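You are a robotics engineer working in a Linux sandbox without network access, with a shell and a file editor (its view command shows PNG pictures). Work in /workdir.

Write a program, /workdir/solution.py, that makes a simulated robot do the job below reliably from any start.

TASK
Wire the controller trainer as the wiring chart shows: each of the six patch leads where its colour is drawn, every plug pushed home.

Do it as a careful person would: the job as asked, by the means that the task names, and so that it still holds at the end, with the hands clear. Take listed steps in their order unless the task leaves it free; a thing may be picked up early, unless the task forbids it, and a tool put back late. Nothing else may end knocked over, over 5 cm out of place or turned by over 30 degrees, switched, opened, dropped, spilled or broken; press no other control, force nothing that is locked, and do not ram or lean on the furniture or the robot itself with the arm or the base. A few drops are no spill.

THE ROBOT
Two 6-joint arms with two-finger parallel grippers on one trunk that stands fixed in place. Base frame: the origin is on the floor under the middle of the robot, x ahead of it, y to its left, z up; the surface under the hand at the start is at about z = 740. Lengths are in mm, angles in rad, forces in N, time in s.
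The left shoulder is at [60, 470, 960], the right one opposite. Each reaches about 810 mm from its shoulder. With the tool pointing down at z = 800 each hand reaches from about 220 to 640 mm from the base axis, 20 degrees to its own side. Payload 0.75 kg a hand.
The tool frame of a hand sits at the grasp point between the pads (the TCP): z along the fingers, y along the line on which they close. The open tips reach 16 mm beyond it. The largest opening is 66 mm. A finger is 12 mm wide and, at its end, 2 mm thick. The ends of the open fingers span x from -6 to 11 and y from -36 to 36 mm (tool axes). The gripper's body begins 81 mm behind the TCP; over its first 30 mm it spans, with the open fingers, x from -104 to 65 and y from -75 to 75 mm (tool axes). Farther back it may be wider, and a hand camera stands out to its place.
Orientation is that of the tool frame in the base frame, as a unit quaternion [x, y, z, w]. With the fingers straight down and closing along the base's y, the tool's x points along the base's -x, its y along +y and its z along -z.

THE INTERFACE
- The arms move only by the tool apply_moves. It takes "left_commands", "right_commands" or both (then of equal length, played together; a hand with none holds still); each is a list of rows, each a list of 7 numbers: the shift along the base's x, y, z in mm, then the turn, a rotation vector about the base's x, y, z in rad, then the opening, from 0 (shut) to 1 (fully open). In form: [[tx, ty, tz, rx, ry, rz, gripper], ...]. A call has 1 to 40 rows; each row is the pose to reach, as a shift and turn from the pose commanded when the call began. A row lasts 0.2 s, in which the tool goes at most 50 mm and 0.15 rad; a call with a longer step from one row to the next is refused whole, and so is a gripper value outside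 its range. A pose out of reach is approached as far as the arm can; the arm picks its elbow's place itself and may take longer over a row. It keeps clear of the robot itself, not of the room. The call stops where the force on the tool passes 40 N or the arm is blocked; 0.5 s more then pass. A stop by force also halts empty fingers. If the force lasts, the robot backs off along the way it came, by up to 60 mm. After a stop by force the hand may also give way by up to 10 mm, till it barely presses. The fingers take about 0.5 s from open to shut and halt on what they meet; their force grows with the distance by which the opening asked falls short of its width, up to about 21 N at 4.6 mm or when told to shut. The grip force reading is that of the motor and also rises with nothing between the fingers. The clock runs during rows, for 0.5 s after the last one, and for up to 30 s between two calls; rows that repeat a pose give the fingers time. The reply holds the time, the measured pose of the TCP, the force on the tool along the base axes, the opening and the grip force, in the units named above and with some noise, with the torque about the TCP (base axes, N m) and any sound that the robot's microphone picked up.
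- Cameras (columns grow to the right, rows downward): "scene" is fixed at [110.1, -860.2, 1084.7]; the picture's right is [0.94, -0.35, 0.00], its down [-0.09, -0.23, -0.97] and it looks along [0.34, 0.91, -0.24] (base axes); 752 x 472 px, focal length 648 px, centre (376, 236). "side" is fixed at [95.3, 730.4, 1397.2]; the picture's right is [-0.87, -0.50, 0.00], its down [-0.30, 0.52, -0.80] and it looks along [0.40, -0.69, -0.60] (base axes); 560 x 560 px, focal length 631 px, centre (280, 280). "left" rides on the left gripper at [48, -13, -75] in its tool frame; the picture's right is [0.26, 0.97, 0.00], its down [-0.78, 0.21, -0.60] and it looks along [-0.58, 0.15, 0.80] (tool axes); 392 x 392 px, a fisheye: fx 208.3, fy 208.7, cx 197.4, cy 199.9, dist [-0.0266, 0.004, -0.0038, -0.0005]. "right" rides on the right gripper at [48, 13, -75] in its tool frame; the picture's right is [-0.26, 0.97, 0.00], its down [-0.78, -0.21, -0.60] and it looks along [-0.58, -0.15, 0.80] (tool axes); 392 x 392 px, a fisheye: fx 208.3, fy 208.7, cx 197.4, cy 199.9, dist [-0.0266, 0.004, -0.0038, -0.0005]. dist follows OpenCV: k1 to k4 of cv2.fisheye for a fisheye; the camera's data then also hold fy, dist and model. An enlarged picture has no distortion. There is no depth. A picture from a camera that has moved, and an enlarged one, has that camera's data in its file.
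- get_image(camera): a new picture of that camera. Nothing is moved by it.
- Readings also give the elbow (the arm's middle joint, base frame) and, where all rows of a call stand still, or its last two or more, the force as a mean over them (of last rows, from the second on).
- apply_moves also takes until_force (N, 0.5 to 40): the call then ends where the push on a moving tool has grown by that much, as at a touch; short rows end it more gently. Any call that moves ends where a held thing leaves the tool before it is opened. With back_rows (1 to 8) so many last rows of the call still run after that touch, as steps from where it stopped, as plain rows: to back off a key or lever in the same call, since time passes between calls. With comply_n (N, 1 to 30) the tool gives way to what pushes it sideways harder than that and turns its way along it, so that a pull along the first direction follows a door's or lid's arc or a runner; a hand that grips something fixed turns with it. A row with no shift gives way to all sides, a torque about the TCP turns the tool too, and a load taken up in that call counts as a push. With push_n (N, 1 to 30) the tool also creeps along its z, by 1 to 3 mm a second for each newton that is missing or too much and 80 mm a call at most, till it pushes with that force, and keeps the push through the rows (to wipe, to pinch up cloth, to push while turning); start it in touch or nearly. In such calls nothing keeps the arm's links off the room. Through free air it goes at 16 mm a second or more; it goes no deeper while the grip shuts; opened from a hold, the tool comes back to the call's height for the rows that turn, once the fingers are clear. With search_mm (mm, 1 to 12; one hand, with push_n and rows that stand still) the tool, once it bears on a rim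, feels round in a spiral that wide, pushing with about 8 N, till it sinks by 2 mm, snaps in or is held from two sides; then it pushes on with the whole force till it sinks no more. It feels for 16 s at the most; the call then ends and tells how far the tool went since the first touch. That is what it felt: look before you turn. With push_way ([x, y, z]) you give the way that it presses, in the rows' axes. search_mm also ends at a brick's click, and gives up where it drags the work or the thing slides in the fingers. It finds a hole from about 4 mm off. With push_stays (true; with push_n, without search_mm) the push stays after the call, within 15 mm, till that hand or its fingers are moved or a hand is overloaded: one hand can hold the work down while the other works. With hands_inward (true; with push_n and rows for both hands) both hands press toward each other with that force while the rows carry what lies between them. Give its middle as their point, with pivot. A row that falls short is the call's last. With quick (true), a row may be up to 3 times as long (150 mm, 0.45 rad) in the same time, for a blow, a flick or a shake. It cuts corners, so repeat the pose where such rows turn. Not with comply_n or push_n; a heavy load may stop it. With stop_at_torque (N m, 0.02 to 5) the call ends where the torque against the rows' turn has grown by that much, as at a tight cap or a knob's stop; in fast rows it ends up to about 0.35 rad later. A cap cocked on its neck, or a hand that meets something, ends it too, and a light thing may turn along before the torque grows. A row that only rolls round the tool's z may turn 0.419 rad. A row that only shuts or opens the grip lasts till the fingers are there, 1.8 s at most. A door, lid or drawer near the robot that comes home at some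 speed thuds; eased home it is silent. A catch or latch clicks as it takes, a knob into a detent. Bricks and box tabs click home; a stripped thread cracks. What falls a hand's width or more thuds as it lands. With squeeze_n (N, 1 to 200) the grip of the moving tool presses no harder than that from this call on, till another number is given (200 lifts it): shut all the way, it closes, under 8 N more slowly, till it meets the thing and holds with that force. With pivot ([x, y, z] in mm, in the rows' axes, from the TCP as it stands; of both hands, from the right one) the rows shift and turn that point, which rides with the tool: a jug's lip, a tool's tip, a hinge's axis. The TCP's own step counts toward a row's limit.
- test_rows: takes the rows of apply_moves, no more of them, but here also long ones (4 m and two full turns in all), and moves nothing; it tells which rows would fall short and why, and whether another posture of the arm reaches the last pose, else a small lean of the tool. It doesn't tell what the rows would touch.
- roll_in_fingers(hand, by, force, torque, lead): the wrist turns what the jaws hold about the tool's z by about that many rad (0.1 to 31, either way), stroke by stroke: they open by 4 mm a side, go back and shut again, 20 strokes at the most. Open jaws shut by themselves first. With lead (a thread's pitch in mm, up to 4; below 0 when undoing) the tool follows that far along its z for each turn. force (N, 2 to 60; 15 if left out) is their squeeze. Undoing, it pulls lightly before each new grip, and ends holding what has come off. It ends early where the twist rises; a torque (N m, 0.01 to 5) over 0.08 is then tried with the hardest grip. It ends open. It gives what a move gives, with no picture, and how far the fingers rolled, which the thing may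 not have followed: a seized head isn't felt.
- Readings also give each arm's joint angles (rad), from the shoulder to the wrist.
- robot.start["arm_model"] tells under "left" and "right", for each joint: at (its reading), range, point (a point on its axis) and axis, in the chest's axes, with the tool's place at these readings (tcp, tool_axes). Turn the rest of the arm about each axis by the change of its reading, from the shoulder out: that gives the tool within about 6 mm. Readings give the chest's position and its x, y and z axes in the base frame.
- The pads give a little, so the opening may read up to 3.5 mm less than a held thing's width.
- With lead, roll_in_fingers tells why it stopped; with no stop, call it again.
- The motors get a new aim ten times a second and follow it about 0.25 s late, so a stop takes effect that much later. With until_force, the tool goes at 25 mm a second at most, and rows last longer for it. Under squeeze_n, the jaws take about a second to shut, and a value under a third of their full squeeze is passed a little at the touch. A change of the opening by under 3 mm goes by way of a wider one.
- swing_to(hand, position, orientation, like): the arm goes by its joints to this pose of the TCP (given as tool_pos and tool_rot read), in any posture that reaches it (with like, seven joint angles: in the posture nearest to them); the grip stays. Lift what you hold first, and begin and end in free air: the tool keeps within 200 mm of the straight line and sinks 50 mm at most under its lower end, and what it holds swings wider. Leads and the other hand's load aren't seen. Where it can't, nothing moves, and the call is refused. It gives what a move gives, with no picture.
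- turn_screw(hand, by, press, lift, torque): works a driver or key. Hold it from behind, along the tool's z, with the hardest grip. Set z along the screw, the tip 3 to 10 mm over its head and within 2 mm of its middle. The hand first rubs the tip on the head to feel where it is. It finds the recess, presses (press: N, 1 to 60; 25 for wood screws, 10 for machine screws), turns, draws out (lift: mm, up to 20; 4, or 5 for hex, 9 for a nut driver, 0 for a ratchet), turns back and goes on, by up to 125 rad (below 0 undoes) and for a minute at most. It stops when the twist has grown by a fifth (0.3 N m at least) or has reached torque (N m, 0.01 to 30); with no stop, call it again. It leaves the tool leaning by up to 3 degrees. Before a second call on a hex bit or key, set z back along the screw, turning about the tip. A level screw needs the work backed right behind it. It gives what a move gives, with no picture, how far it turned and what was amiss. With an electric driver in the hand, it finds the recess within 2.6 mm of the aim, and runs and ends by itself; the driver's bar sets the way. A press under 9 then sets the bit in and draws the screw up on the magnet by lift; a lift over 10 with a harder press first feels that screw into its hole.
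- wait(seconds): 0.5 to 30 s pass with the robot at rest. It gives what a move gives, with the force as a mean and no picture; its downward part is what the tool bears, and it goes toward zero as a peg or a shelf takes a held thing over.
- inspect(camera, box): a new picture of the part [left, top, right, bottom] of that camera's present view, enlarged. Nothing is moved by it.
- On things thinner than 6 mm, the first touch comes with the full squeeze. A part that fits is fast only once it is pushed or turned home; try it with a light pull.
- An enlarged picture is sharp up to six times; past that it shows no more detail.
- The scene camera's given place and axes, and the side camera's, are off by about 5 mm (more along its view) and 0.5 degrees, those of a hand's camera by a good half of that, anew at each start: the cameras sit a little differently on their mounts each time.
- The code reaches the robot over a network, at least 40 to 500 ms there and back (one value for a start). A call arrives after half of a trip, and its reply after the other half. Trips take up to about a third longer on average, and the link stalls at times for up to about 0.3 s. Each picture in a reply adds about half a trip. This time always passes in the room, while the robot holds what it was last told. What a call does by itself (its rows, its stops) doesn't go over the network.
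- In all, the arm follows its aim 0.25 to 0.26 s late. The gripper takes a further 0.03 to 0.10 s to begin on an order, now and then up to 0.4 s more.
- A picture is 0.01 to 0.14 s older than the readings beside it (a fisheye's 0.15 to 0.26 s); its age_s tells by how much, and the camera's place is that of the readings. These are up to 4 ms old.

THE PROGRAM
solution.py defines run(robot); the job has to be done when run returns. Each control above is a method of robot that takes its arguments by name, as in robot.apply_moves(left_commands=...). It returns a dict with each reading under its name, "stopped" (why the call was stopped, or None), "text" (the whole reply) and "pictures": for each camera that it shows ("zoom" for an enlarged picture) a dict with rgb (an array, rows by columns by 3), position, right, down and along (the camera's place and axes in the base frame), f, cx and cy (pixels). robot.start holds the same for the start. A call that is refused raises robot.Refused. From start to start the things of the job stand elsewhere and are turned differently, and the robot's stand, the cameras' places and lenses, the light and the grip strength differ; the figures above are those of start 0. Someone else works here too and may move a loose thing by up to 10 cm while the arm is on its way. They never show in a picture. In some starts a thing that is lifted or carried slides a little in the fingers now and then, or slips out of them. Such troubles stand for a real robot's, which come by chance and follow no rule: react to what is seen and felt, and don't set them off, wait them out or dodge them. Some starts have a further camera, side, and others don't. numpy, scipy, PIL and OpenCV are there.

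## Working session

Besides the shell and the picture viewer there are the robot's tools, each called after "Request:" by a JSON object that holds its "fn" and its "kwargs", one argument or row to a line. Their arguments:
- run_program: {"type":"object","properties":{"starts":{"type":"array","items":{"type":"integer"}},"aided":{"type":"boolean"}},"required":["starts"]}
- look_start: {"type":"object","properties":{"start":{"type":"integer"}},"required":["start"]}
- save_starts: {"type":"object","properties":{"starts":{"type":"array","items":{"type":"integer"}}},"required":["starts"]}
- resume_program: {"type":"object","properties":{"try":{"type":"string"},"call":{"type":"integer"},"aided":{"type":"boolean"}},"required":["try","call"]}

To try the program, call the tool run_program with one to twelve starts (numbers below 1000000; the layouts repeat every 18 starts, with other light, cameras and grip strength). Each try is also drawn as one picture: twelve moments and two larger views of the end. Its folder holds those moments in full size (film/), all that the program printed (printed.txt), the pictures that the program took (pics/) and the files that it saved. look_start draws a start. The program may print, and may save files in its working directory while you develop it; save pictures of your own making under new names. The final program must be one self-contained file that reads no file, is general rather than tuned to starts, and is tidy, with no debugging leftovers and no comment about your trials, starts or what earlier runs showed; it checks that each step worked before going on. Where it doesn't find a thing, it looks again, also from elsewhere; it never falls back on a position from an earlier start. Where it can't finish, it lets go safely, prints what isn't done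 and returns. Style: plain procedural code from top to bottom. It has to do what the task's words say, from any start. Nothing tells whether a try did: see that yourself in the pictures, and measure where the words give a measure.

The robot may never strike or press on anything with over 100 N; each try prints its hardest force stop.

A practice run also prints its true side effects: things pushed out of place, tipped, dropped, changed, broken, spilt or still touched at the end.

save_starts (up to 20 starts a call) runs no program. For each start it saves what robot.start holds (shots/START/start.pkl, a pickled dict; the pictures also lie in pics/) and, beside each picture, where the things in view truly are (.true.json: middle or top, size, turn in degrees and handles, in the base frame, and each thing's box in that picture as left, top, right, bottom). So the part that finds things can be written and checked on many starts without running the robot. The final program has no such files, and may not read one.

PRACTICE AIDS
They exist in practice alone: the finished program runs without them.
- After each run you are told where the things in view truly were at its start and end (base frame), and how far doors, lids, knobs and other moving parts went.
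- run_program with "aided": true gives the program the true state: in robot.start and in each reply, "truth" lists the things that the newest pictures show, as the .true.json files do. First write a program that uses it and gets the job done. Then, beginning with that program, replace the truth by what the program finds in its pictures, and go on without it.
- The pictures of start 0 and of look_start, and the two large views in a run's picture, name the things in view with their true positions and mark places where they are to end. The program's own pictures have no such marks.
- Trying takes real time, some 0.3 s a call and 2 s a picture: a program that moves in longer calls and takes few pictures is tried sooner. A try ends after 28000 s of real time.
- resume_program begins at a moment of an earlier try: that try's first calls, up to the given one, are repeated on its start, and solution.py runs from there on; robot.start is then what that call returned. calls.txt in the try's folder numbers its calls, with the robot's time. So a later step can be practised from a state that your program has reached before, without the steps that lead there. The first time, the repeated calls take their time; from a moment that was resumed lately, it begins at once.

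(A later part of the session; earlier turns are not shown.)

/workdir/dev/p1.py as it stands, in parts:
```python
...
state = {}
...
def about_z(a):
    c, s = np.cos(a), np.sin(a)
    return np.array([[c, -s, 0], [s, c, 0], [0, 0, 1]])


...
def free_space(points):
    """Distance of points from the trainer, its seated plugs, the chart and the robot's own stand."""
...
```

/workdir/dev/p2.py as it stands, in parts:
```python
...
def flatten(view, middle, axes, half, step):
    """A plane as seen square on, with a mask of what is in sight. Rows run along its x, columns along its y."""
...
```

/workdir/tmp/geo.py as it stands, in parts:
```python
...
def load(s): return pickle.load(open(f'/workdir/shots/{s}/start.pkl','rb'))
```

View /workdir/tmp/a.png

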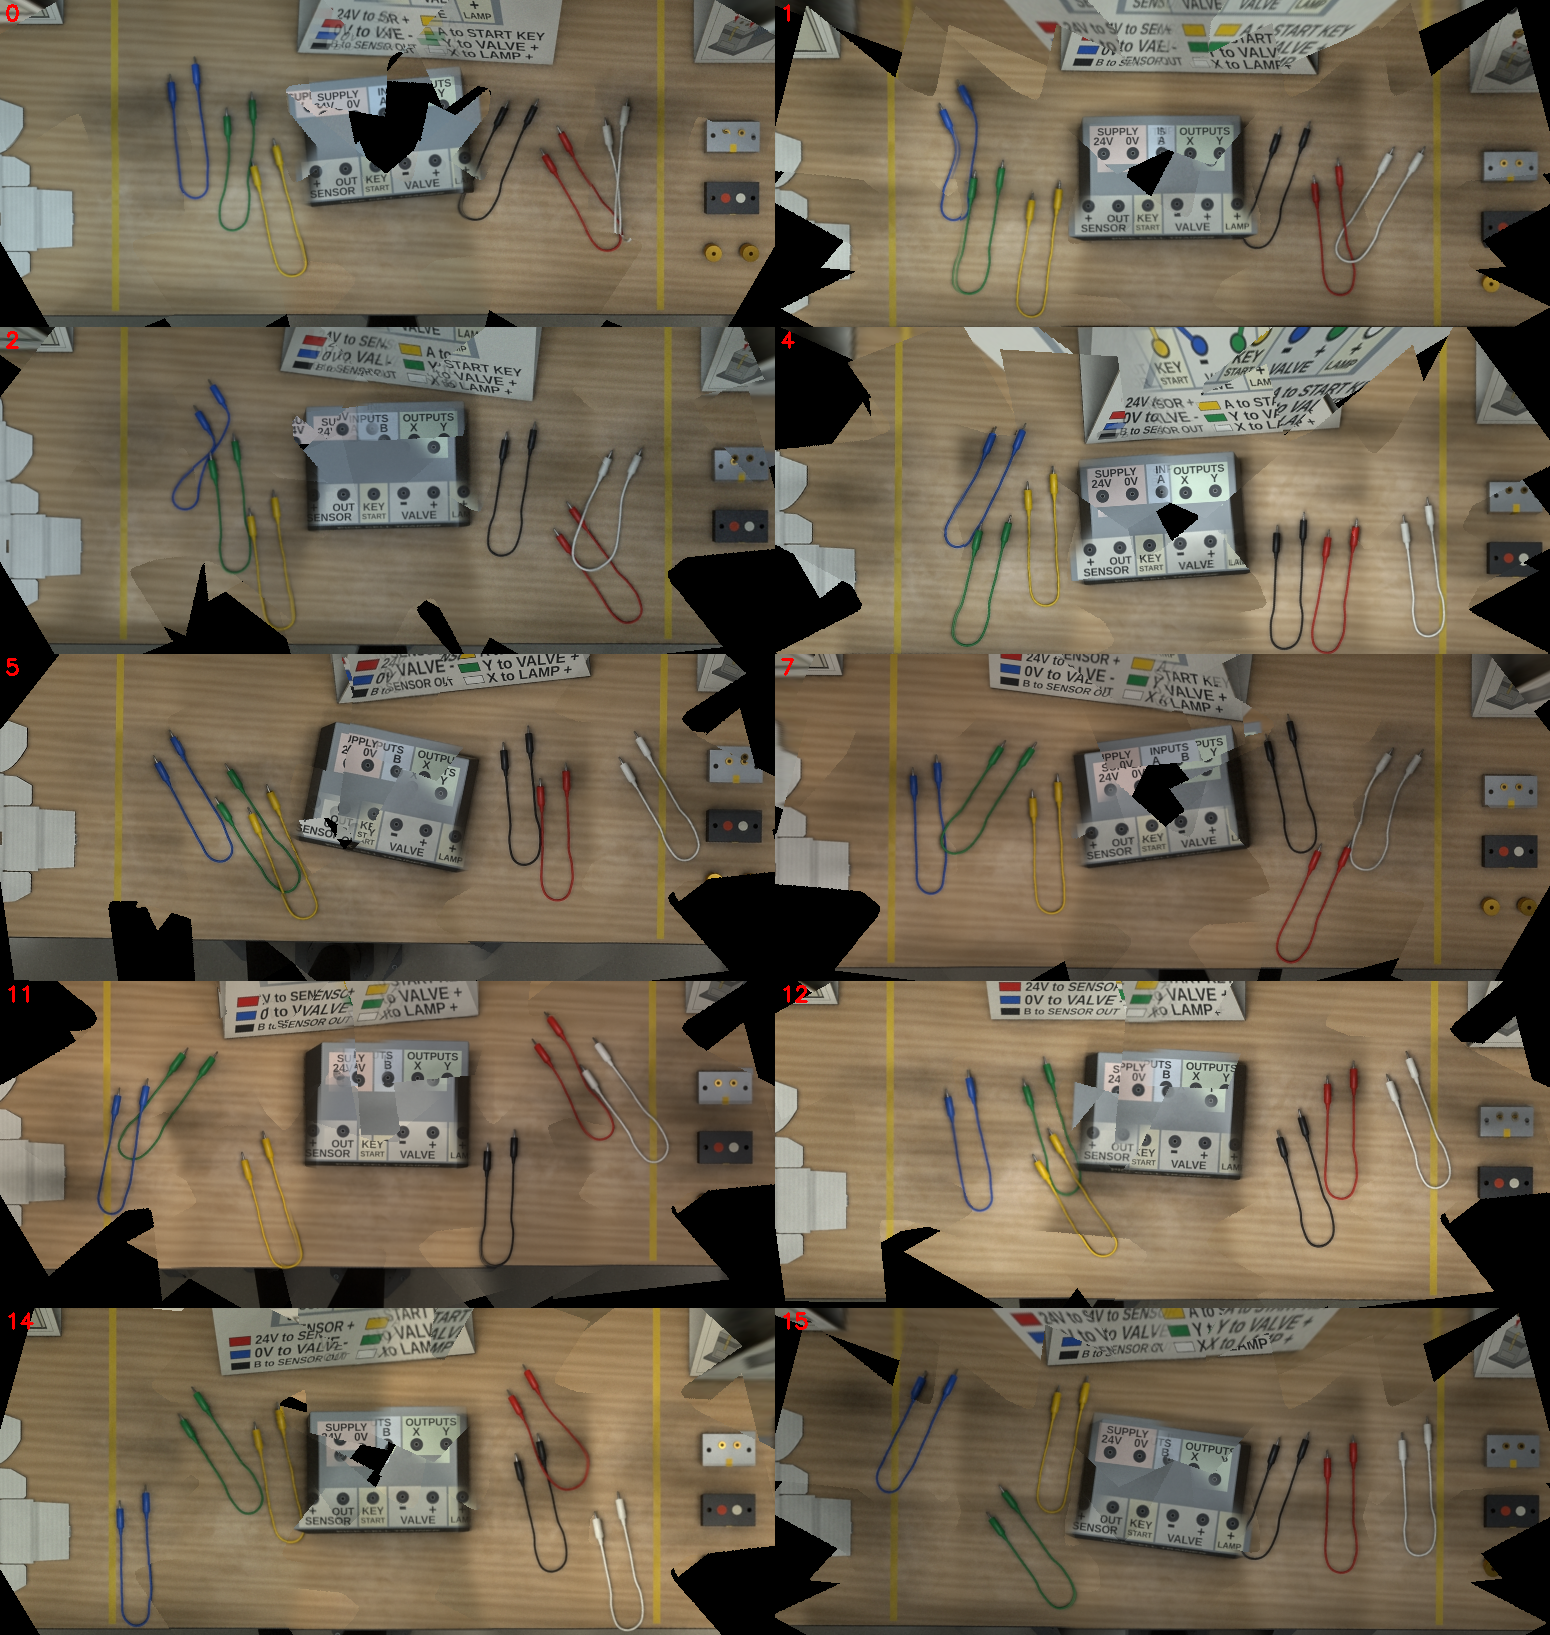

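```bash
cd /workdir/dev; cat > v3.py <<'E'
from p2 import *
import pickle,glob
np.set_printoptions(precision=2,suppress=True,linewidth=170)
def truth(s,run=12):
    st,log=pickle.load(open(f'/workdir/runs/{run:03d}_start{s}/calls.pkl','rb')); out={}
    for r in [st]+[l[2] for l in log]:
        for t in r.get('truth') or []:
            if t['name'].endswith('plug'): out[tuple(t['middle'])]=t
    return list(out.values())
if __name__=='__main__':
  print(truth(0)[0])
  acc={}
  for s in (0,1,2,4,5,7,11,12,14,15):
    views,st=pickle.load(open(f'/workdir/runs/012_start{s}/views.pkl','rb')); state.update(st); T=truth(s); tints=[]
    for v in views:
        if v['place'][2]<990: continue
        for t in T:
            c=np.array(t['middle'],float); a=about_z(np.radians(t['yaw_deg'] if 'yaw_deg' in t else t['turn'])+np.pi/2)
            im,mask=flatten(v,c,a,(40,30),1)
            if mask.min()<1 or free_space(np.linspace(c,v['place'],40)).min()<15: continue
            L=np.log(im+10); bg=np.median(L.reshape(-1,3),0); d=L[30:51,28:33].reshape(-1,3)-bg
            f=np.c_[d[:,0]-d[:,1],d[:,2]-d[:,1],d.mean(1)]; acc.setdefault(t['name'],[]).append(np.median(f,0)); tints.append((v['hand']=='left',bg[0]-bg[1],bg[2]-bg[1]))
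    tints=np.array(tints); print(s,[ (tints[tints[:,0]==k,1:].mean(0),tints[tints[:,0]==k,1:].std(0)) for k in (0,1)])
  for k,a in acc.items(): print(k,len(a),np.percentile(a,[5,50,95],axis=0).T.tolist() and np.percentile(a,[5,50,95],axis=0).T)
E
python v3.py 2>&1 | head -60
```

```text
Traceback (most recent call last):
  File "/workdir/dev/v3.py", line 11, in <module>
    print(truth(0)[0])
          ~~~~~^^^
  File "/workdir/dev/v3.py", line 8, in truth
    if t['name'].endswith('plug'): out[tuple(t['middle'])]=t
                                             ~^^^^^^^^^^
KeyError: 'middle'
```

```bash
cd /workdir/dev; python - <<'E'
import pickle
st,log=pickle.load(open('/workdir/runs/012_start0/calls.pkl','rb')); print(st['truth'][:2])
E
```

```text
[{'name': 'red patch lead', 'centre': [368.0, -323.0, 742.0], 'corners': [[301.0, -342.0, 742.0], [314.0, -371.0, 742.0], [459.0, -290.0, 746.0], [424.0, -265.0, 746.0]], 'top_z': 746.0}, {'name': 'red plug', 'centre': [447.0, -251.0, 746.0], 'size': [12.0, 12.0, 57.0], 'yaw': -59.0, 'tilt': 90, 'foot_top_z': [740.0, 752.0]}]
```

```bash
cd /workdir/dev; sed -i "s/'middle'/'centre'/g; s/t\['yaw_deg'\] if 'yaw_deg' in t else t\['turn'\]/t['yaw']/" v3.py; python v3.py 2>&1 | tail -32
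```

```text
{'name': 'red plug', 'centre': [447.0, -251.0, 746.0], 'size': [12.0, 12.0, 57.0], 'yaw': -59.0, 'tilt': 90, 'foot_top_z': [740.0, 752.0]}
0 [(array([ 0.13, -0.22], dtype=float32), array([0.02, 0.03], dtype=float32)), (array([ 0.05, -0.18], dtype=float32), array([0.01, 0.02], dtype=float32))]
1 [(array([ 0.14, -0.22], dtype=float32), array([0.01, 0.02], dtype=float32)), (array([ 0.11, -0.23], dtype=float32), array([0.01, 0.02], dtype=float32))]
2 [(array([ 0.09, -0.19], dtype=float32), array([0.01, 0.03], dtype=float32)), (array([ 0.08, -0.17], dtype=float32), array([0.01, 0.03], dtype=float32))]
4 [(array([ 0.12, -0.21], dtype=float32), array([0.02, 0.02], dtype=float32)), (array([ 0.11, -0.23], dtype=float32), array([0.01, 0.03], dtype=float32))]
5 [(array([ 0.16, -0.24], dtype=float32), array([0.02, 0.03], dtype=float32)), (array([ 0.14, -0.24], dtype=float32), array([0.03, 0.03], dtype=float32))]
7 [(array([ 0.16, -0.25], dtype=float32), array([0.02, 0.07], dtype=float32)), (array([ 0.18, -0.25], dtype=float32), array([0.01, 0.02], dtype=float32))]
11 [(array([ 0.19, -0.23], dtype=float32), array([0.02, 0.03], dtype=float32)), (array([ 0.2 , -0.29], dtype=float32), array([0.03, 0.04], dtype=float32))]
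12 [(array([ 0.18, -0.26], dtype=float32), array([0.01, 0.03], dtype=float32)), (array([ 0.17, -0.27], dtype=float32), array([0.03, 0.03], dtype=float32))]
14 [(array([ 0.18, -0.3 ], dtype=float32), array([0.01, 0.03], dtype=float32)), (array([ 0.14, -0.28], dtype=float32), array([0.02, 0.04], dtype=float32))]
15 [(array([ 0.15, -0.24], dtype=float32), array([0.01, 0.03], dtype=float32)), (array([ 0.14, -0.26], dtype=float32), array([0.01, 0.03], dtype=float32))]
yellow plug 29 [[ 0.02  0.05  0.06]
 [-1.29 -0.93 -0.58]
 [-0.46 -0.17  0.05]]
green plug 45 [[-1.1  -0.89 -0.38]
 [-0.31 -0.26 -0.11]
 [-0.78 -0.48 -0.3 ]]
blue plug 26 [[-0.64 -0.58 -0.17]
 [ 0.37  0.81  0.85]
 [-0.6  -0.35 -0.1 ]]
red plug 46 [[ 0.71  0.85  1.01]
 [ 0.04  0.15  0.2 ]
 [-0.66 -0.48 -0.32]]
black plug 34 [[-0.17 -0.14 -0.03]
 [ 0.06  0.21  0.29]
 [-1.25 -0.98 -0.49]]
```

```bash
cd /workdir/dev; cat > v4.py <<'E'
from p2 import *
import pickle
ims=[]
for s in (0,5,7,15):
    views,st=pickle.load(open(f'/workdir/runs/012_start{s}/views.pkl','rb')); state.update(st)
    for v in (views[5],views[11]): ims.append(v['rgb'][...,::-1]); print(s,v['place'].round(),v['f'])
cv2.imwrite('/workdir/tmp/a.png',np.vstack([np.hstack(ims[:4]),np.hstack(ims[4:])]))
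E
python v4.py
```

```text
0 [ 469.  171. 1052.] 282.3
0 [ 475. -148. 1054.] 294.0
5 [ 489.   47. 1055.] 290.4
5 [ 439. -261. 1057.] 290.1
7 [ 459.  211. 1050.] 280.4
7 [ 474. -101. 1051.] 288.5
15 [ 401.  182. 1056.] 287.5
15 [ 414. -153. 1053.] 292.6
```

View /workdir/tmp/a.png

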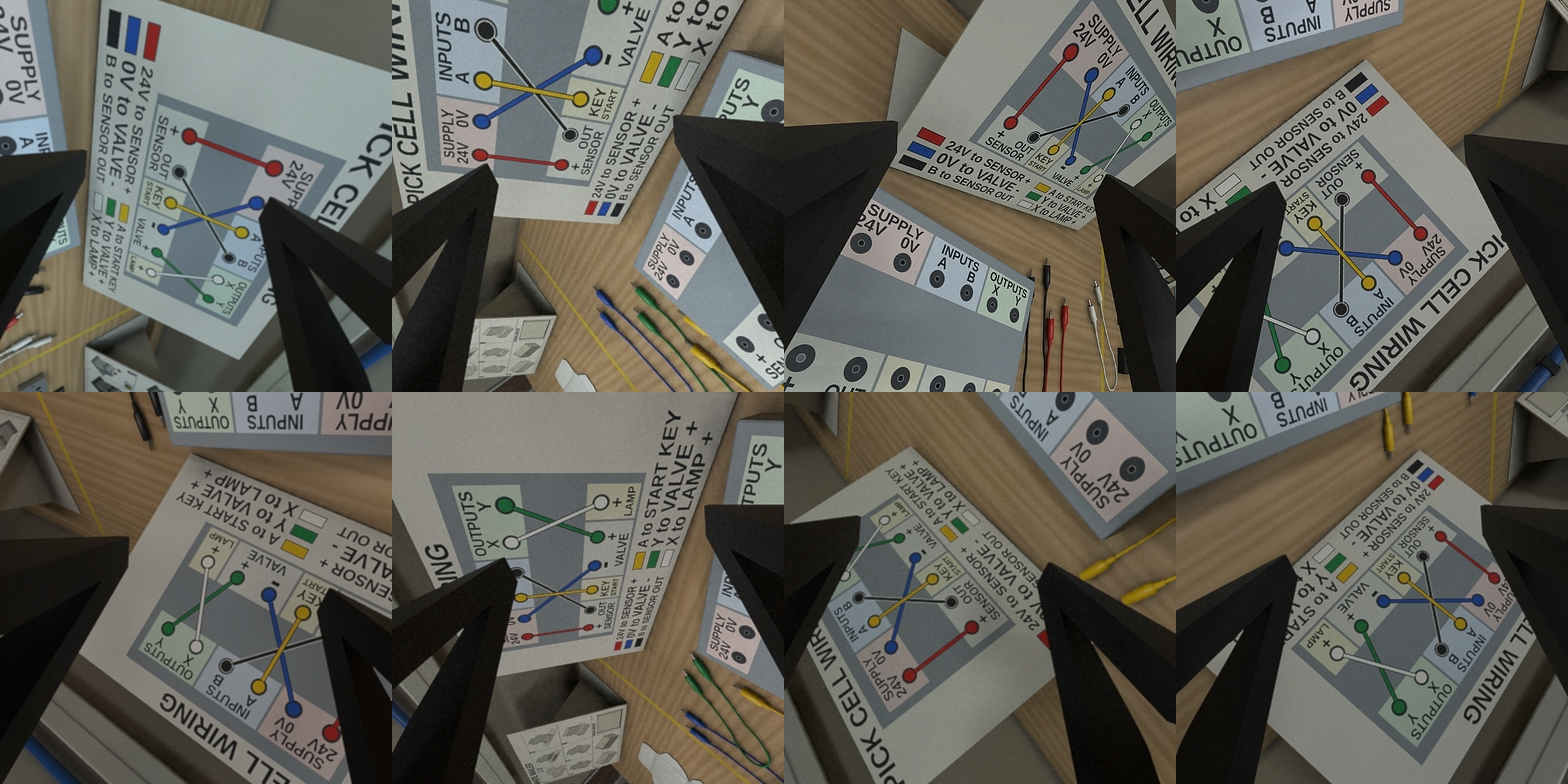

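```bash
cd /workdir; ls -la . dev tmp runs | head -120; cat dev/p1.py
```

```text
.:
total 36
drwxr-xr-x  8 agent agent 4096 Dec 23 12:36 .
drwxr-xr-x 22 root  root  4096 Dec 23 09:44 ..
drwxr-xr-x  3 agent agent 4096 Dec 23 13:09 dev
drwxr-xr-x  2 agent agent 4096 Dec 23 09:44 pics
drwxr-xr-x 30 agent agent 4096 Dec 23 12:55 runs
drwxr-xr-x 20 agent agent 4096 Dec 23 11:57 shots
-rw-r--r--  1 agent agent 1122 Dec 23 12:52 solution.py
drwxr-xr-x  3 agent agent 4096 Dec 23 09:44 start0
drwxr-xr-x  3 agent agent 4096 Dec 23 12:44 tmp

dev:
total 100
drwxr-xr-x 3 agent agent  4096 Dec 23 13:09 .
drwxr-xr-x 8 agent agent  4096 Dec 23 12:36 ..
drwxr-xr-x 2 agent agent  4096 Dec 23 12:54 __pycache__
-rw-r--r-- 1 agent agent   723 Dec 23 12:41 aims.py
-rw-r--r-- 1 agent agent 20816 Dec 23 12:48 cal.pkl
-rw-r--r-- 1 agent agent  1011 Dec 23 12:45 cal.py
-rw-r--r-- 1 agent agent  1222 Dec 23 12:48 cal2.py
-rw-r--r-- 1 agent agent  1814 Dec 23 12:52 fake.py
-rw-r--r-- 1 agent agent 14655 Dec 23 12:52 p1.py
-rw-r--r-- 1 agent agent 10940 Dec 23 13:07 p2.py
-rw-r--r-- 1 agent agent   608 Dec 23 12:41 rec.py
-rw-r--r-- 1 agent agent   677 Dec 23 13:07 v1.py
-rw-r--r-- 1 agent agent   851 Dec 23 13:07 v2.py
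-rw-r--r-- 1 agent agent  1405 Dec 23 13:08 v3.py
-rw-r--r-- 1 agent agent   341 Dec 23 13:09 v4.py

runs:
total 120
drwxr-xr-x 30 agent agent 4096 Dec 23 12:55 .
drwxr-xr-x  8 agent agent 4096 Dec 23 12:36 ..
drwxr-xr-x  3 agent agent 4096 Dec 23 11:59 002_start14
drwxr-xr-x  4 agent agent 4096 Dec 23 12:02 003_start14
drwxr-xr-x  4 agent agent 4096 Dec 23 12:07 004_start2
drwxr-xr-x  4 agent agent 4096 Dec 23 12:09 005_start2
drwxr-xr-x  4 agent agent 4096 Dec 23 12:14 006_start2
drwxr-xr-x  4 agent agent 4096 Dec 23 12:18 007_start2
drwxr-xr-x  4 agent agent 4096 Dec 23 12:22 008_start10
drwxr-xr-x  4 agent agent 4096 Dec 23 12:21 008_start12
drwxr-xr-x  4 agent agent 4096 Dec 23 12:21 008_start2
drwxr-xr-x  4 agent agent 4096 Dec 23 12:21 008_start7
drwxr-xr-x  4 agent agent 4096 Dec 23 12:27 009_start14
drwxr-xr-x  4 agent agent 4096 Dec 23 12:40 010_start0
drwxr-xr-x  4 agent agent 4096 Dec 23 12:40 010_start1
drwxr-xr-x  4 agent agent 4096 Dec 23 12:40 010_start14
drwxr-xr-x  4 agent agent 4096 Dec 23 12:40 010_start3
drwxr-xr-x  4 agent agent 4096 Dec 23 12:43 011_start14
drwxr-xr-x  4 agent agent 4096 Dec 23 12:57 012_start0
drwxr-xr-x  4 agent agent 4096 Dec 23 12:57 012_start1
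drwxr-xr-x  4 agent agent 4096 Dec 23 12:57 012_start11
drwxr-xr-x  4 agent agent 4096 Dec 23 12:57 012_start12
drwxr-xr-x  4 agent agent 4096 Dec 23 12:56 012_start14
drwxr-xr-x  4 agent agent 4096 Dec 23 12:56 012_start15
drwxr-xr-x  4 agent agent 4096 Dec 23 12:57 012_start2
drwxr-xr-x  4 agent agent 4096 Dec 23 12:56 012_start4
drwxr-xr-x  4 agent agent 4096 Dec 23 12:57 012_start5
drwxr-xr-x  4 agent agent 4096 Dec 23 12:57 012_start7
drwxr-xr-x  4 agent agent 4096 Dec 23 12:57 012_start8
drwxr-xr-x  4 agent agent 4096 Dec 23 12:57 012_start9

tmp:
total 31568
drwxr-xr-x 3 agent agent    4096 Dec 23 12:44 .
drwxr-xr-x 8 agent agent    4096 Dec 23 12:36 ..
drwxr-xr-x 2 agent agent    4096 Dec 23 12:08 __pycache__
-rw-r--r-- 1 agent agent 2077576 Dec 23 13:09 a.png
-rw-r--r-- 1 agent agent 2321293 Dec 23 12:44 b.png
-rw-r--r-- 1 agent agent    3023 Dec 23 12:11 fitp.py
-rw-r--r-- 1 agent agent    3736 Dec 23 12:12 fitplug.py
-rw-r--r-- 1 agent agent    1616 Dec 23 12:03 geo.py
-rw-r--r-- 1 agent agent     550 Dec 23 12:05 kin.py
-rw-r--r-- 1 agent agent    4589 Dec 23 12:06 lib.py
-rw-r--r-- 1 agent agent 2043319 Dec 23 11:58 m_left_0.png
-rw-r--r-- 1 agent agent 2146259 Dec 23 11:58 m_left_1.png
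-rw-r--r-- 1 agent agent 2161994 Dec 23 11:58 m_right_0.png
-rw-r--r-- 1 agent agent 2173863 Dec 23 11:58 m_right_1.png
-rw-r--r-- 1 agent agent 3326438 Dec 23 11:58 m_scene_0.png
-rw-r--r-- 1 agent agent 3370960 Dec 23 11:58 m_scene_1.png
-rw-r--r-- 1 agent agent 3242376 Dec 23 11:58 m_scene_2.png
-rw-r--r-- 1 agent agent 3102044 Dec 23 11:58 m_side_0.png
-rw-r--r-- 1 agent agent 3213798 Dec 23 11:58 m_side_1.png
-rw-r--r-- 1 agent agent 3047806 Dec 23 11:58 m_side_2.png
-rw-r--r-- 1 agent agent     731 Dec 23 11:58 mont.py
-rw-r--r-- 1 agent agent     911 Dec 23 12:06 sheet.py
-rw-r--r-- 1 agent agent    1034 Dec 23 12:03 t1.py
-rw-r--r-- 1 agent agent    1531 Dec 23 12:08 t2.py
-rw-r--r-- 1 agent agent    1369 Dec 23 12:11 t3.py
-rw-r--r-- 1 agent agent    1388 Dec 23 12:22 t4.py
-rw-r--r-- 1 agent agent    1063 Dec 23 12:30 t5.py
-rw-r--r-- 1 agent agent     506 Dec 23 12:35 t6.py
-rw-r--r-- 1 agent agent     702 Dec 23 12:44 t7.py
-rw-r--r-- 1 agent agent    1519 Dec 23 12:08 trainers.pkl
"""Wires the controller trainer with six patch leads, as its wiring chart shows."""
import itertools

import cv2
import numpy as np
from scipy.optimize import least_squares, linear_sum_assignment
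from scipy.spatial.transform import Rotation

UP = np.array([0.0, 0.0, 1.0])
FLAT = np.array([1.0, 1.0, 0.0])
SIDE = {"left": 1, "right": -1}
OTHER = {"left": "right", "right": "left"}
OPENING = 66.0

JOINT_LOW = np.array([-1.9, -1.7, 0.45, -2.95, 0.2, -2.95])
JOINT_HIGH = np.array([1.9, 1.17, 3.0, 2.95, 2.13, 2.95])
FRICTION = np.array([0.002, 0.015, 0.005, 0.002, 0.002, 0.002])  # lag of each joint behind its aim
UPPER_ARM, ELBOW_BEND, FOREARM, HAND_LENGTH = 305.85, 0.196, 300.0, 199.7
FINGER = ((-3, 9, 2.5, 16), (-9, 14, 7, -2), (-14, 18, 12, -18), (-19, 23, 17, -35), (-28, 31, 21, -58),
          (-22, 22, 21, -75))  # sections: least x, greatest x, thickness, z

TABLE_Z, TRAINER_HEIGHT = 740.0, 50.0
TRAINER_MIDDLE, TRAINER_HALF = np.array([6.5, 0, -25]), np.array([94.5, 134, 25])
RING = 9.0
# Sockets in the panel's frame: the far row from left to right, then the near row.
SOCKETS = np.array([[x, (2.5 - column) * 42, 0] for x in (46.0, -46.0) for column in range(6)])

state = {}


# ---------------------------------------------------------------- geometry

def length(v):
    return np.linalg.norm(v, axis=-1)


def unit(v):
    return np.asarray(v, float) / (length(v)[..., None] + 1e-12)


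def turn(vector):
    return cv2.Rodrigues(np.array(vector, float))[0]


def turn_of(matrix):
    return Rotation.from_matrix(matrix).as_rotvec()


def turn_onto(a, b):
    """The least turn that takes direction a to direction b."""
    normal = np.cross(a, b)
    return turn(unit(normal) * np.arctan2(length(normal), a @ b))


def about_z(a):
    c, s = np.cos(a), np.sin(a)
    return np.array([[c, -s, 0], [s, c, 0], [0, 0, 1]])


def about_y(a):
    c, s = np.cos(a), np.sin(a)
    return np.array([[c, 0, s], [0, 1, 0], [-s, 0, c]])


def wrap(a):
    return (a + np.pi) % (2 * np.pi) - np.pi


def heading(v):
    return np.arctan2(v[1], v[0])


def box_distance(points, half):
    outside = np.abs(points) - half
    return length(np.maximum(outside, 0)) + np.minimum(outside.max(-1), 0)


# ---------------------------------------------------------------- the arms

def shoulder(hand):
    return np.array([60.0, 470.0 * SIDE[hand], 960.0])


def arm_links(hand, q):
    """Elbow, wrist and tool axes at these joint angles."""
    s = -SIDE[hand]
    waist = about_z(s * q[0])
    elbow = shoulder(hand) + UPPER_ARM * (waist @ about_y(q[1] + ELBOW_BEND))[:, 2]
    forearm = waist @ about_y(q[1] + q[2])
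    axes = forearm @ about_z(s * q[3]) @ about_y(q[4]) @ about_z(s * q[5])
    return elbow, elbow + FOREARM * forearm[:, 2], axes


def forward(hand, q):
    _, wrist, axes = arm_links(hand, q)
    return wrist + HAND_LENGTH * axes[:, 2], axes


def inverse(hand, place, axes, like=None):
    """Joint angles for a tool pose, or as near as the arm reaches: with the wrist bent forward, or nearest to like."""
    s = -SIDE[hand]
    w = place - HAND_LENGTH * axes[:, 2] - shoulder(hand)
    d = np.clip(length(w), 60, UPPER_ARM + FOREARM - 0.1)
    lift = np.arccos((UPPER_ARM ** 2 + d * d - FOREARM ** 2) / (2 * UPPER_ARM * d))
    bend = np.arccos((UPPER_ARM ** 2 + FOREARM ** 2 - d * d) / (2 * UPPER_ARM * FOREARM))
    q = [s * heading(w), np.arctan2(np.hypot(w[0], w[1]), w[2]) - lift - ELBOW_BEND, np.pi - bend + ELBOW_BEND]
    m = (about_z(s * q[0]) @ about_y(q[1] + q[2])).T @ axes
    wrist = np.array([s * np.arctan2(m[1, 2], m[0, 2]), np.arccos(np.clip(m[2, 2], -1, 1)),
                      s * np.arctan2(m[2, 1], -m[2, 0])])
    if like is not None:
        options = [like[3:] + wrap(w - like[3:]) for w in (wrist, wrist * [1, -1, 1] + [np.pi, 0, np.pi])]
        wrist = min(options, key=lambda w: np.abs(w - like[3:]).sum())
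    return np.r_[q, wrist]


def joint_room(q):
    """How far these joint angles stay inside the range in which the arm works well."""
    return np.minimum(q - JOINT_LOW, JOINT_HIGH - q).min()


def read_pose(hand):
    reading = state["reading"]
    return np.array(reading[hand + "_tool_pos"]), Rotation.from_quat(reading[hand + "_tool_rot"]).as_matrix()


def read_joints(hand):
    return inverse(hand, *read_pose(hand), np.delete(state["reading"][hand + "_joint angles"], 2))


def joints(hand):
    """The joint angles as they truly are, by the calibration."""
    return read_joints(hand) + state["offsets"][hand][:6]


def pose(hand):
    return forward(hand, joints(hand))


def width(hand):
    return state["reading"][hand + "_gripper_width"]


# ---------------------------------------------------------------- keeping clear

def hand_points(hand, gap):
    """Points on the outside of the hand, in its tool frame. The first four are the fingertips."""
    fingers = [(x, side * (gap / 2 + thick), z) for x0, x1, thick, z in FINGER for x in (x0, x1) for side in (1, -1)]
    rail = itertools.product((-23, 20), np.arange(-75, 76, 15), (-77, -110))
    bracket = [(x, y, z) for x, z in ((-103, -93), (-118, -123), (-66, -112), (-40, -105)) for y in (-21, 0, 21)]
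    lens = [(x, y - 13 * SIDE[hand], z) for x, z in ((63, -83), (56, -70), (40, -75), (54, -95)) for y in (-13, 0, 13)]
    wrist = itertools.product((-35, 35), (-35, 35), (-140, -200))
    return np.array([*fingers, *rail, *bracket, *lens, *wrist], float)


def free_space(points):
    """Distance of points from the trainer, its seated plugs, the chart and the robot's own stand."""
    middle, axes = state["panel"]
    local = (points - middle) @ axes
    distances = [box_distance(local - TRAINER_MIDDLE, TRAINER_HALF),
                 box_distance(points - [-25, 0, 735], [200, 900, 100])]
    distances += [length((points - shoulder(hand)) * FLAT) - 100 for hand in SIDE]
    distances += [box_distance(local - SOCKETS[socket], [0, 0, 48]) - 6 for socket in state["seated"]]
    middle, axes, half = state["chart"]
    distances.append(box_distance((points - middle) @ axes, half))
    return np.min(distances, axis=0)


def table_z():
    return state["panel"][0][2] - TRAINER_HEIGHT


def clearance(hand, q, gap, skip=0):
    """How far the arm stays from everything known, leaving out the first points of the hand."""
    elbow, wrist, axes = arm_links(hand, q)
    points = wrist + (hand_points(hand, gap)[skip:] + HAND_LENGTH * UP) @ axes.T
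    forearm = np.linspace(wrist, elbow, 8)[:4]
    return min(free_space(points).min(), points[:, 2].min() - table_z(), free_space(forearm).min() - 40)


def plan_path(hand, goal, gap, height=0.0):
    """Joint angles that lead up to a clear height, across and down to the goal; None if there are none."""
    start = joints(hand)
    (p0, a0), (p1, a1) = forward(hand, start), forward(hand, goal)
    untilted = [turn_onto(a[:, 2], -UP) @ a for a in (a0, a1)]
    spin = wrap(heading(untilted[1][:, 0]) - heading(untilted[0][:, 0]))
    room = min(0, joint_room(start), joint_room(goal)) - 0.06
    needed = min(25, clearance(hand, start, gap) - 2, clearance(hand, goal, gap) - 2)
    for rise, dip, lap in itertools.product((0, 50, 110), (0, 0.6, 2.5), (0, -np.sign(spin))):
        top = max(height, min(p0[2], p1[2])) + rise
        q0, q1 = p0 + UP * max(0, top - p0[2]), p1 + UP * max(0, top - p1[2])
        angle = spin + 2 * np.pi * lap
        steps = int(max(length(q1 - q0) / 30, abs(angle) / 0.12, length(a1[:, 2] - a0[:, 2]) / 0.1)) + 2
        poses = [(p, a0) for p in np.linspace(p0, q0, int((q0[2] - p0[2]) / 25) + 2)[1:]]
        for t in np.linspace(0, 1, steps)[1:]:
            way = unit((1 - t) * a0[:, 2] + t * a1[:, 2] - dip * np.sin(np.pi * t) * UP)
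            poses.append((q0 + t * (q1 - q0), turn_onto(-UP, way) @ about_z(t * angle) @ untilted[0]))
        poses += [(p, a1) for p in np.linspace(q1, p1, int((q1[2] - p1[2]) / 25) + 2)[1:]]
        path = [start]
        for place, axes in poses:
            q = inverse(hand, place, axes, path[-1])
            if joint_room(np.r_[q[:2], max(q[2], 1), q[3:]]) < room or clearance(hand, q, gap) < needed:
                break
            if q[2] < JOINT_LOW[2] + room:
                reach = UPPER_ARM + FOREARM - 7
                wrist = place - HAND_LENGTH * axes[:, 2] - shoulder(hand)
                q = inverse(hand, place - unit(wrist) * (length(wrist) - reach), axes, path[-1])
            path.append(q)
        else:
            if np.abs(path[-1] - goal).max() < 0.3:
                return np.array(path[1:-1] + [goal])
    return None


# ---------------------------------------------------------------- moving

def send(hand, aims, **options):
    """Plays tool poses, counted from the pose that is read; tells whether all of them ran."""
    base = read_pose(hand)
    for first in range(0, len(aims), 40):
        part = aims[first:first + 40]
        rows = [np.r_[place - base[0], turn_of(axes @ base[1].T), state["gap"][hand] / OPENING].tolist()
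                for place, axes in part]
        state["reading"] = state["robot"].apply_moves(**{hand + "_commands": rows}, **options)
        if state["reading"]["stopped"]:
            return False
        base = part[-1]
    return True


def follow(hand, path, **options):
    """Runs through joint angles. Each joint is led by its friction, and let off at the end."""
    path = np.vstack([joints(hand), path]) - state["offsets"][hand][:6]
    led = path[1:] + FRICTION * np.clip(np.diff(path, axis=0) / 0.0005, -1, 1)
    corners = [path[0], *led, led[-1], led[-1], led[-1], path[-1]]
    aims = []
    for a, b in zip(corners, corners[1:]):
        for steps in itertools.count(1):
            poses = [forward(hand, q) for q in np.linspace(a, b, steps + 1)]
            if all(length(p[0] - n[0]) < 45 and length(turn_of(p[1] @ n[1].T)) < 0.145 for p, n in zip(poses, poses[1:])):
                break
        aims += poses[1:]
    return send(hand, aims, **options)


def glide(hand, place, axes=None, step=15.0, **options):
    """Moves the tool along a straight line."""
    p0, a0 = pose(hand)
    swing = np.zeros(3) if axes is None else turn_of(axes @ a0.T)
    path = [joints(hand)]
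    for t in np.linspace(0, 1, int(length(place - p0) / step) + 2)[1:]:
        path.append(inverse(hand, p0 + t * (place - p0), turn(t * swing) @ a0, path[-1]))
    return follow(hand, path[1:], **options)


def travel(hand, goal, height=0.0):
    """Takes the arm through free air to these joint angles; tells whether it got there."""
    for _ in range(3):
        path = plan_path(hand, goal, state["gap"][hand], height)
        if path is None:
            place, axes = pose(hand)
            if place[2] < table_z() + 200:
                glide(hand, place * FLAT + UP * (table_z() + 210), step=30)
            path = np.linspace(joints(hand), goal, 30)[1:]
            path = [inverse(hand, p + UP * max(0, 25 - clearance(hand, q, OPENING)), a, q)
                    for q in path[:-1] for p, a in [forward(hand, q)]] + [goal]
            state.setdefault('note', []).append('joint path')
        follow(hand, path)
        (place, axes), (wanted, wanted_axes) = pose(hand), forward(hand, goal)
        if length(place - wanted) < 30 and length(turn_of(axes @ wanted_axes.T)) < 0.15:
            return True
    return False


def set_gap(hand, gap):
    state["gap"][hand] = gap
    send(hand, [read_pose(hand)] * 2)


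def park(hand):
    """Takes a hand out of the way, high up before its own shoulder."""
    goal = inverse(hand, shoulder(hand) + [270, -20 * SIDE[hand], 60], about_y(np.pi))
    if length(pose(hand)[0] - forward(hand, goal)[0]) > 40:
        travel(hand, goal, table_z() + 220)


# ---------------------------------------------------------------- pictures

def mount(hand, shift):
    """Place and axes (as columns: right, down, along) of a hand's camera in its tool frame."""
    swing = about_z(np.radians(-15 * SIDE[hand]))
    return swing @ [50.0, 0, -75] + shift, swing @ about_y(-0.6435) @ about_z(np.pi / 2)


def camera_pose(hand, read, offsets):
    place, axes = forward(hand, read + offsets[:6])
    eye, camera = mount(hand, offsets[6:])
    return place + axes @ eye, axes @ camera


def look(hand, points):
    """An enlarged picture from the hand's camera that just takes in these points."""
    place, axes = camera_pose(hand, read_joints(hand), state["offsets"][hand])
    lens = state["robot"].start["pictures"][hand]
    d = unit((points - place) @ axes)
    pixels = [lens["cx"], lens["cy"]] + lens["f"] * np.minimum(np.arccos(d[:, 2:]), 0.75) * unit(d[:, :2])
    size = lens["rgb"].shape[0]
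    half = np.clip(np.ptp(pixels, axis=0).max() / 2, size / 12, size / 3.6)
    middle = np.clip((pixels.min(0) + pixels.max(0)) / 2, half + size / 9, size - half - size / 9)
    picture = state["robot"].inspect(camera=hand, box=[int(v) for v in np.r_[middle - half, middle + half]])
    picture = picture["pictures"]["zoom"]
    return dict(hand=hand, read=read_joints(hand), gap=width(hand), place=place, axes=axes, rgb=picture["rgb"],
                f=picture["f"], centre=np.array([picture["cx"], picture["cy"]]))


def around(point, radius):
    """Points on a level circle."""
    angles = np.arange(8) * np.pi / 4
    return point + radius * np.c_[np.cos(angles), np.sin(angles), 0 * angles]


def view_poses(hand, target, distance, slants=(0, 0.25, 0.5, 0.75)):
    """Joint angles from which the hand's camera looks down on a point, the handiest first."""
    eye, camera = mount(hand, 0)
    sight = camera @ unit([0, -0.22, 1])
    away = unit((target - shoulder(hand)) * FLAT)
    now, options = joints(hand), []
    for slant, spin in itertools.product(slants, np.arange(16) * np.pi / 8):
        line = np.sin(slant) * away - np.cos(slant) * UP
        axes = turn(line * spin) @ turn_onto(sight, line)
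        q = inverse(hand, target - distance * line - axes @ eye, axes)
        if joint_room(q) > 0.1 and clearance(hand, q, OPENING) > 60:
            options.append((8 * slant + np.abs(q - now) @ [1, 1, 1, 0.5, 0.5, 0.5], q))
    return [q for _, q in sorted(options, key=lambda option: option[0])]


def project(view, points):
    p = (points - view["place"]) @ view["axes"]
    return view["centre"] + view["f"] * p[..., :2] / np.maximum(p[..., 2:], 1e-3)


def rays(view, pixels):
    flat = (pixels - view["centre"]) / view["f"]
    return unit(np.concatenate([flat, np.ones_like(flat[..., :1])], -1) @ view["axes"].T)


def sample(image, pixels):
    """Image values at a two-dimensional array of pixel places."""
    p = np.clip(pixels - 0.5, -5, 5000).astype(np.float32)
    return cv2.remap(image, p[..., 0], p[..., 1], cv2.INTER_LINEAR)
```

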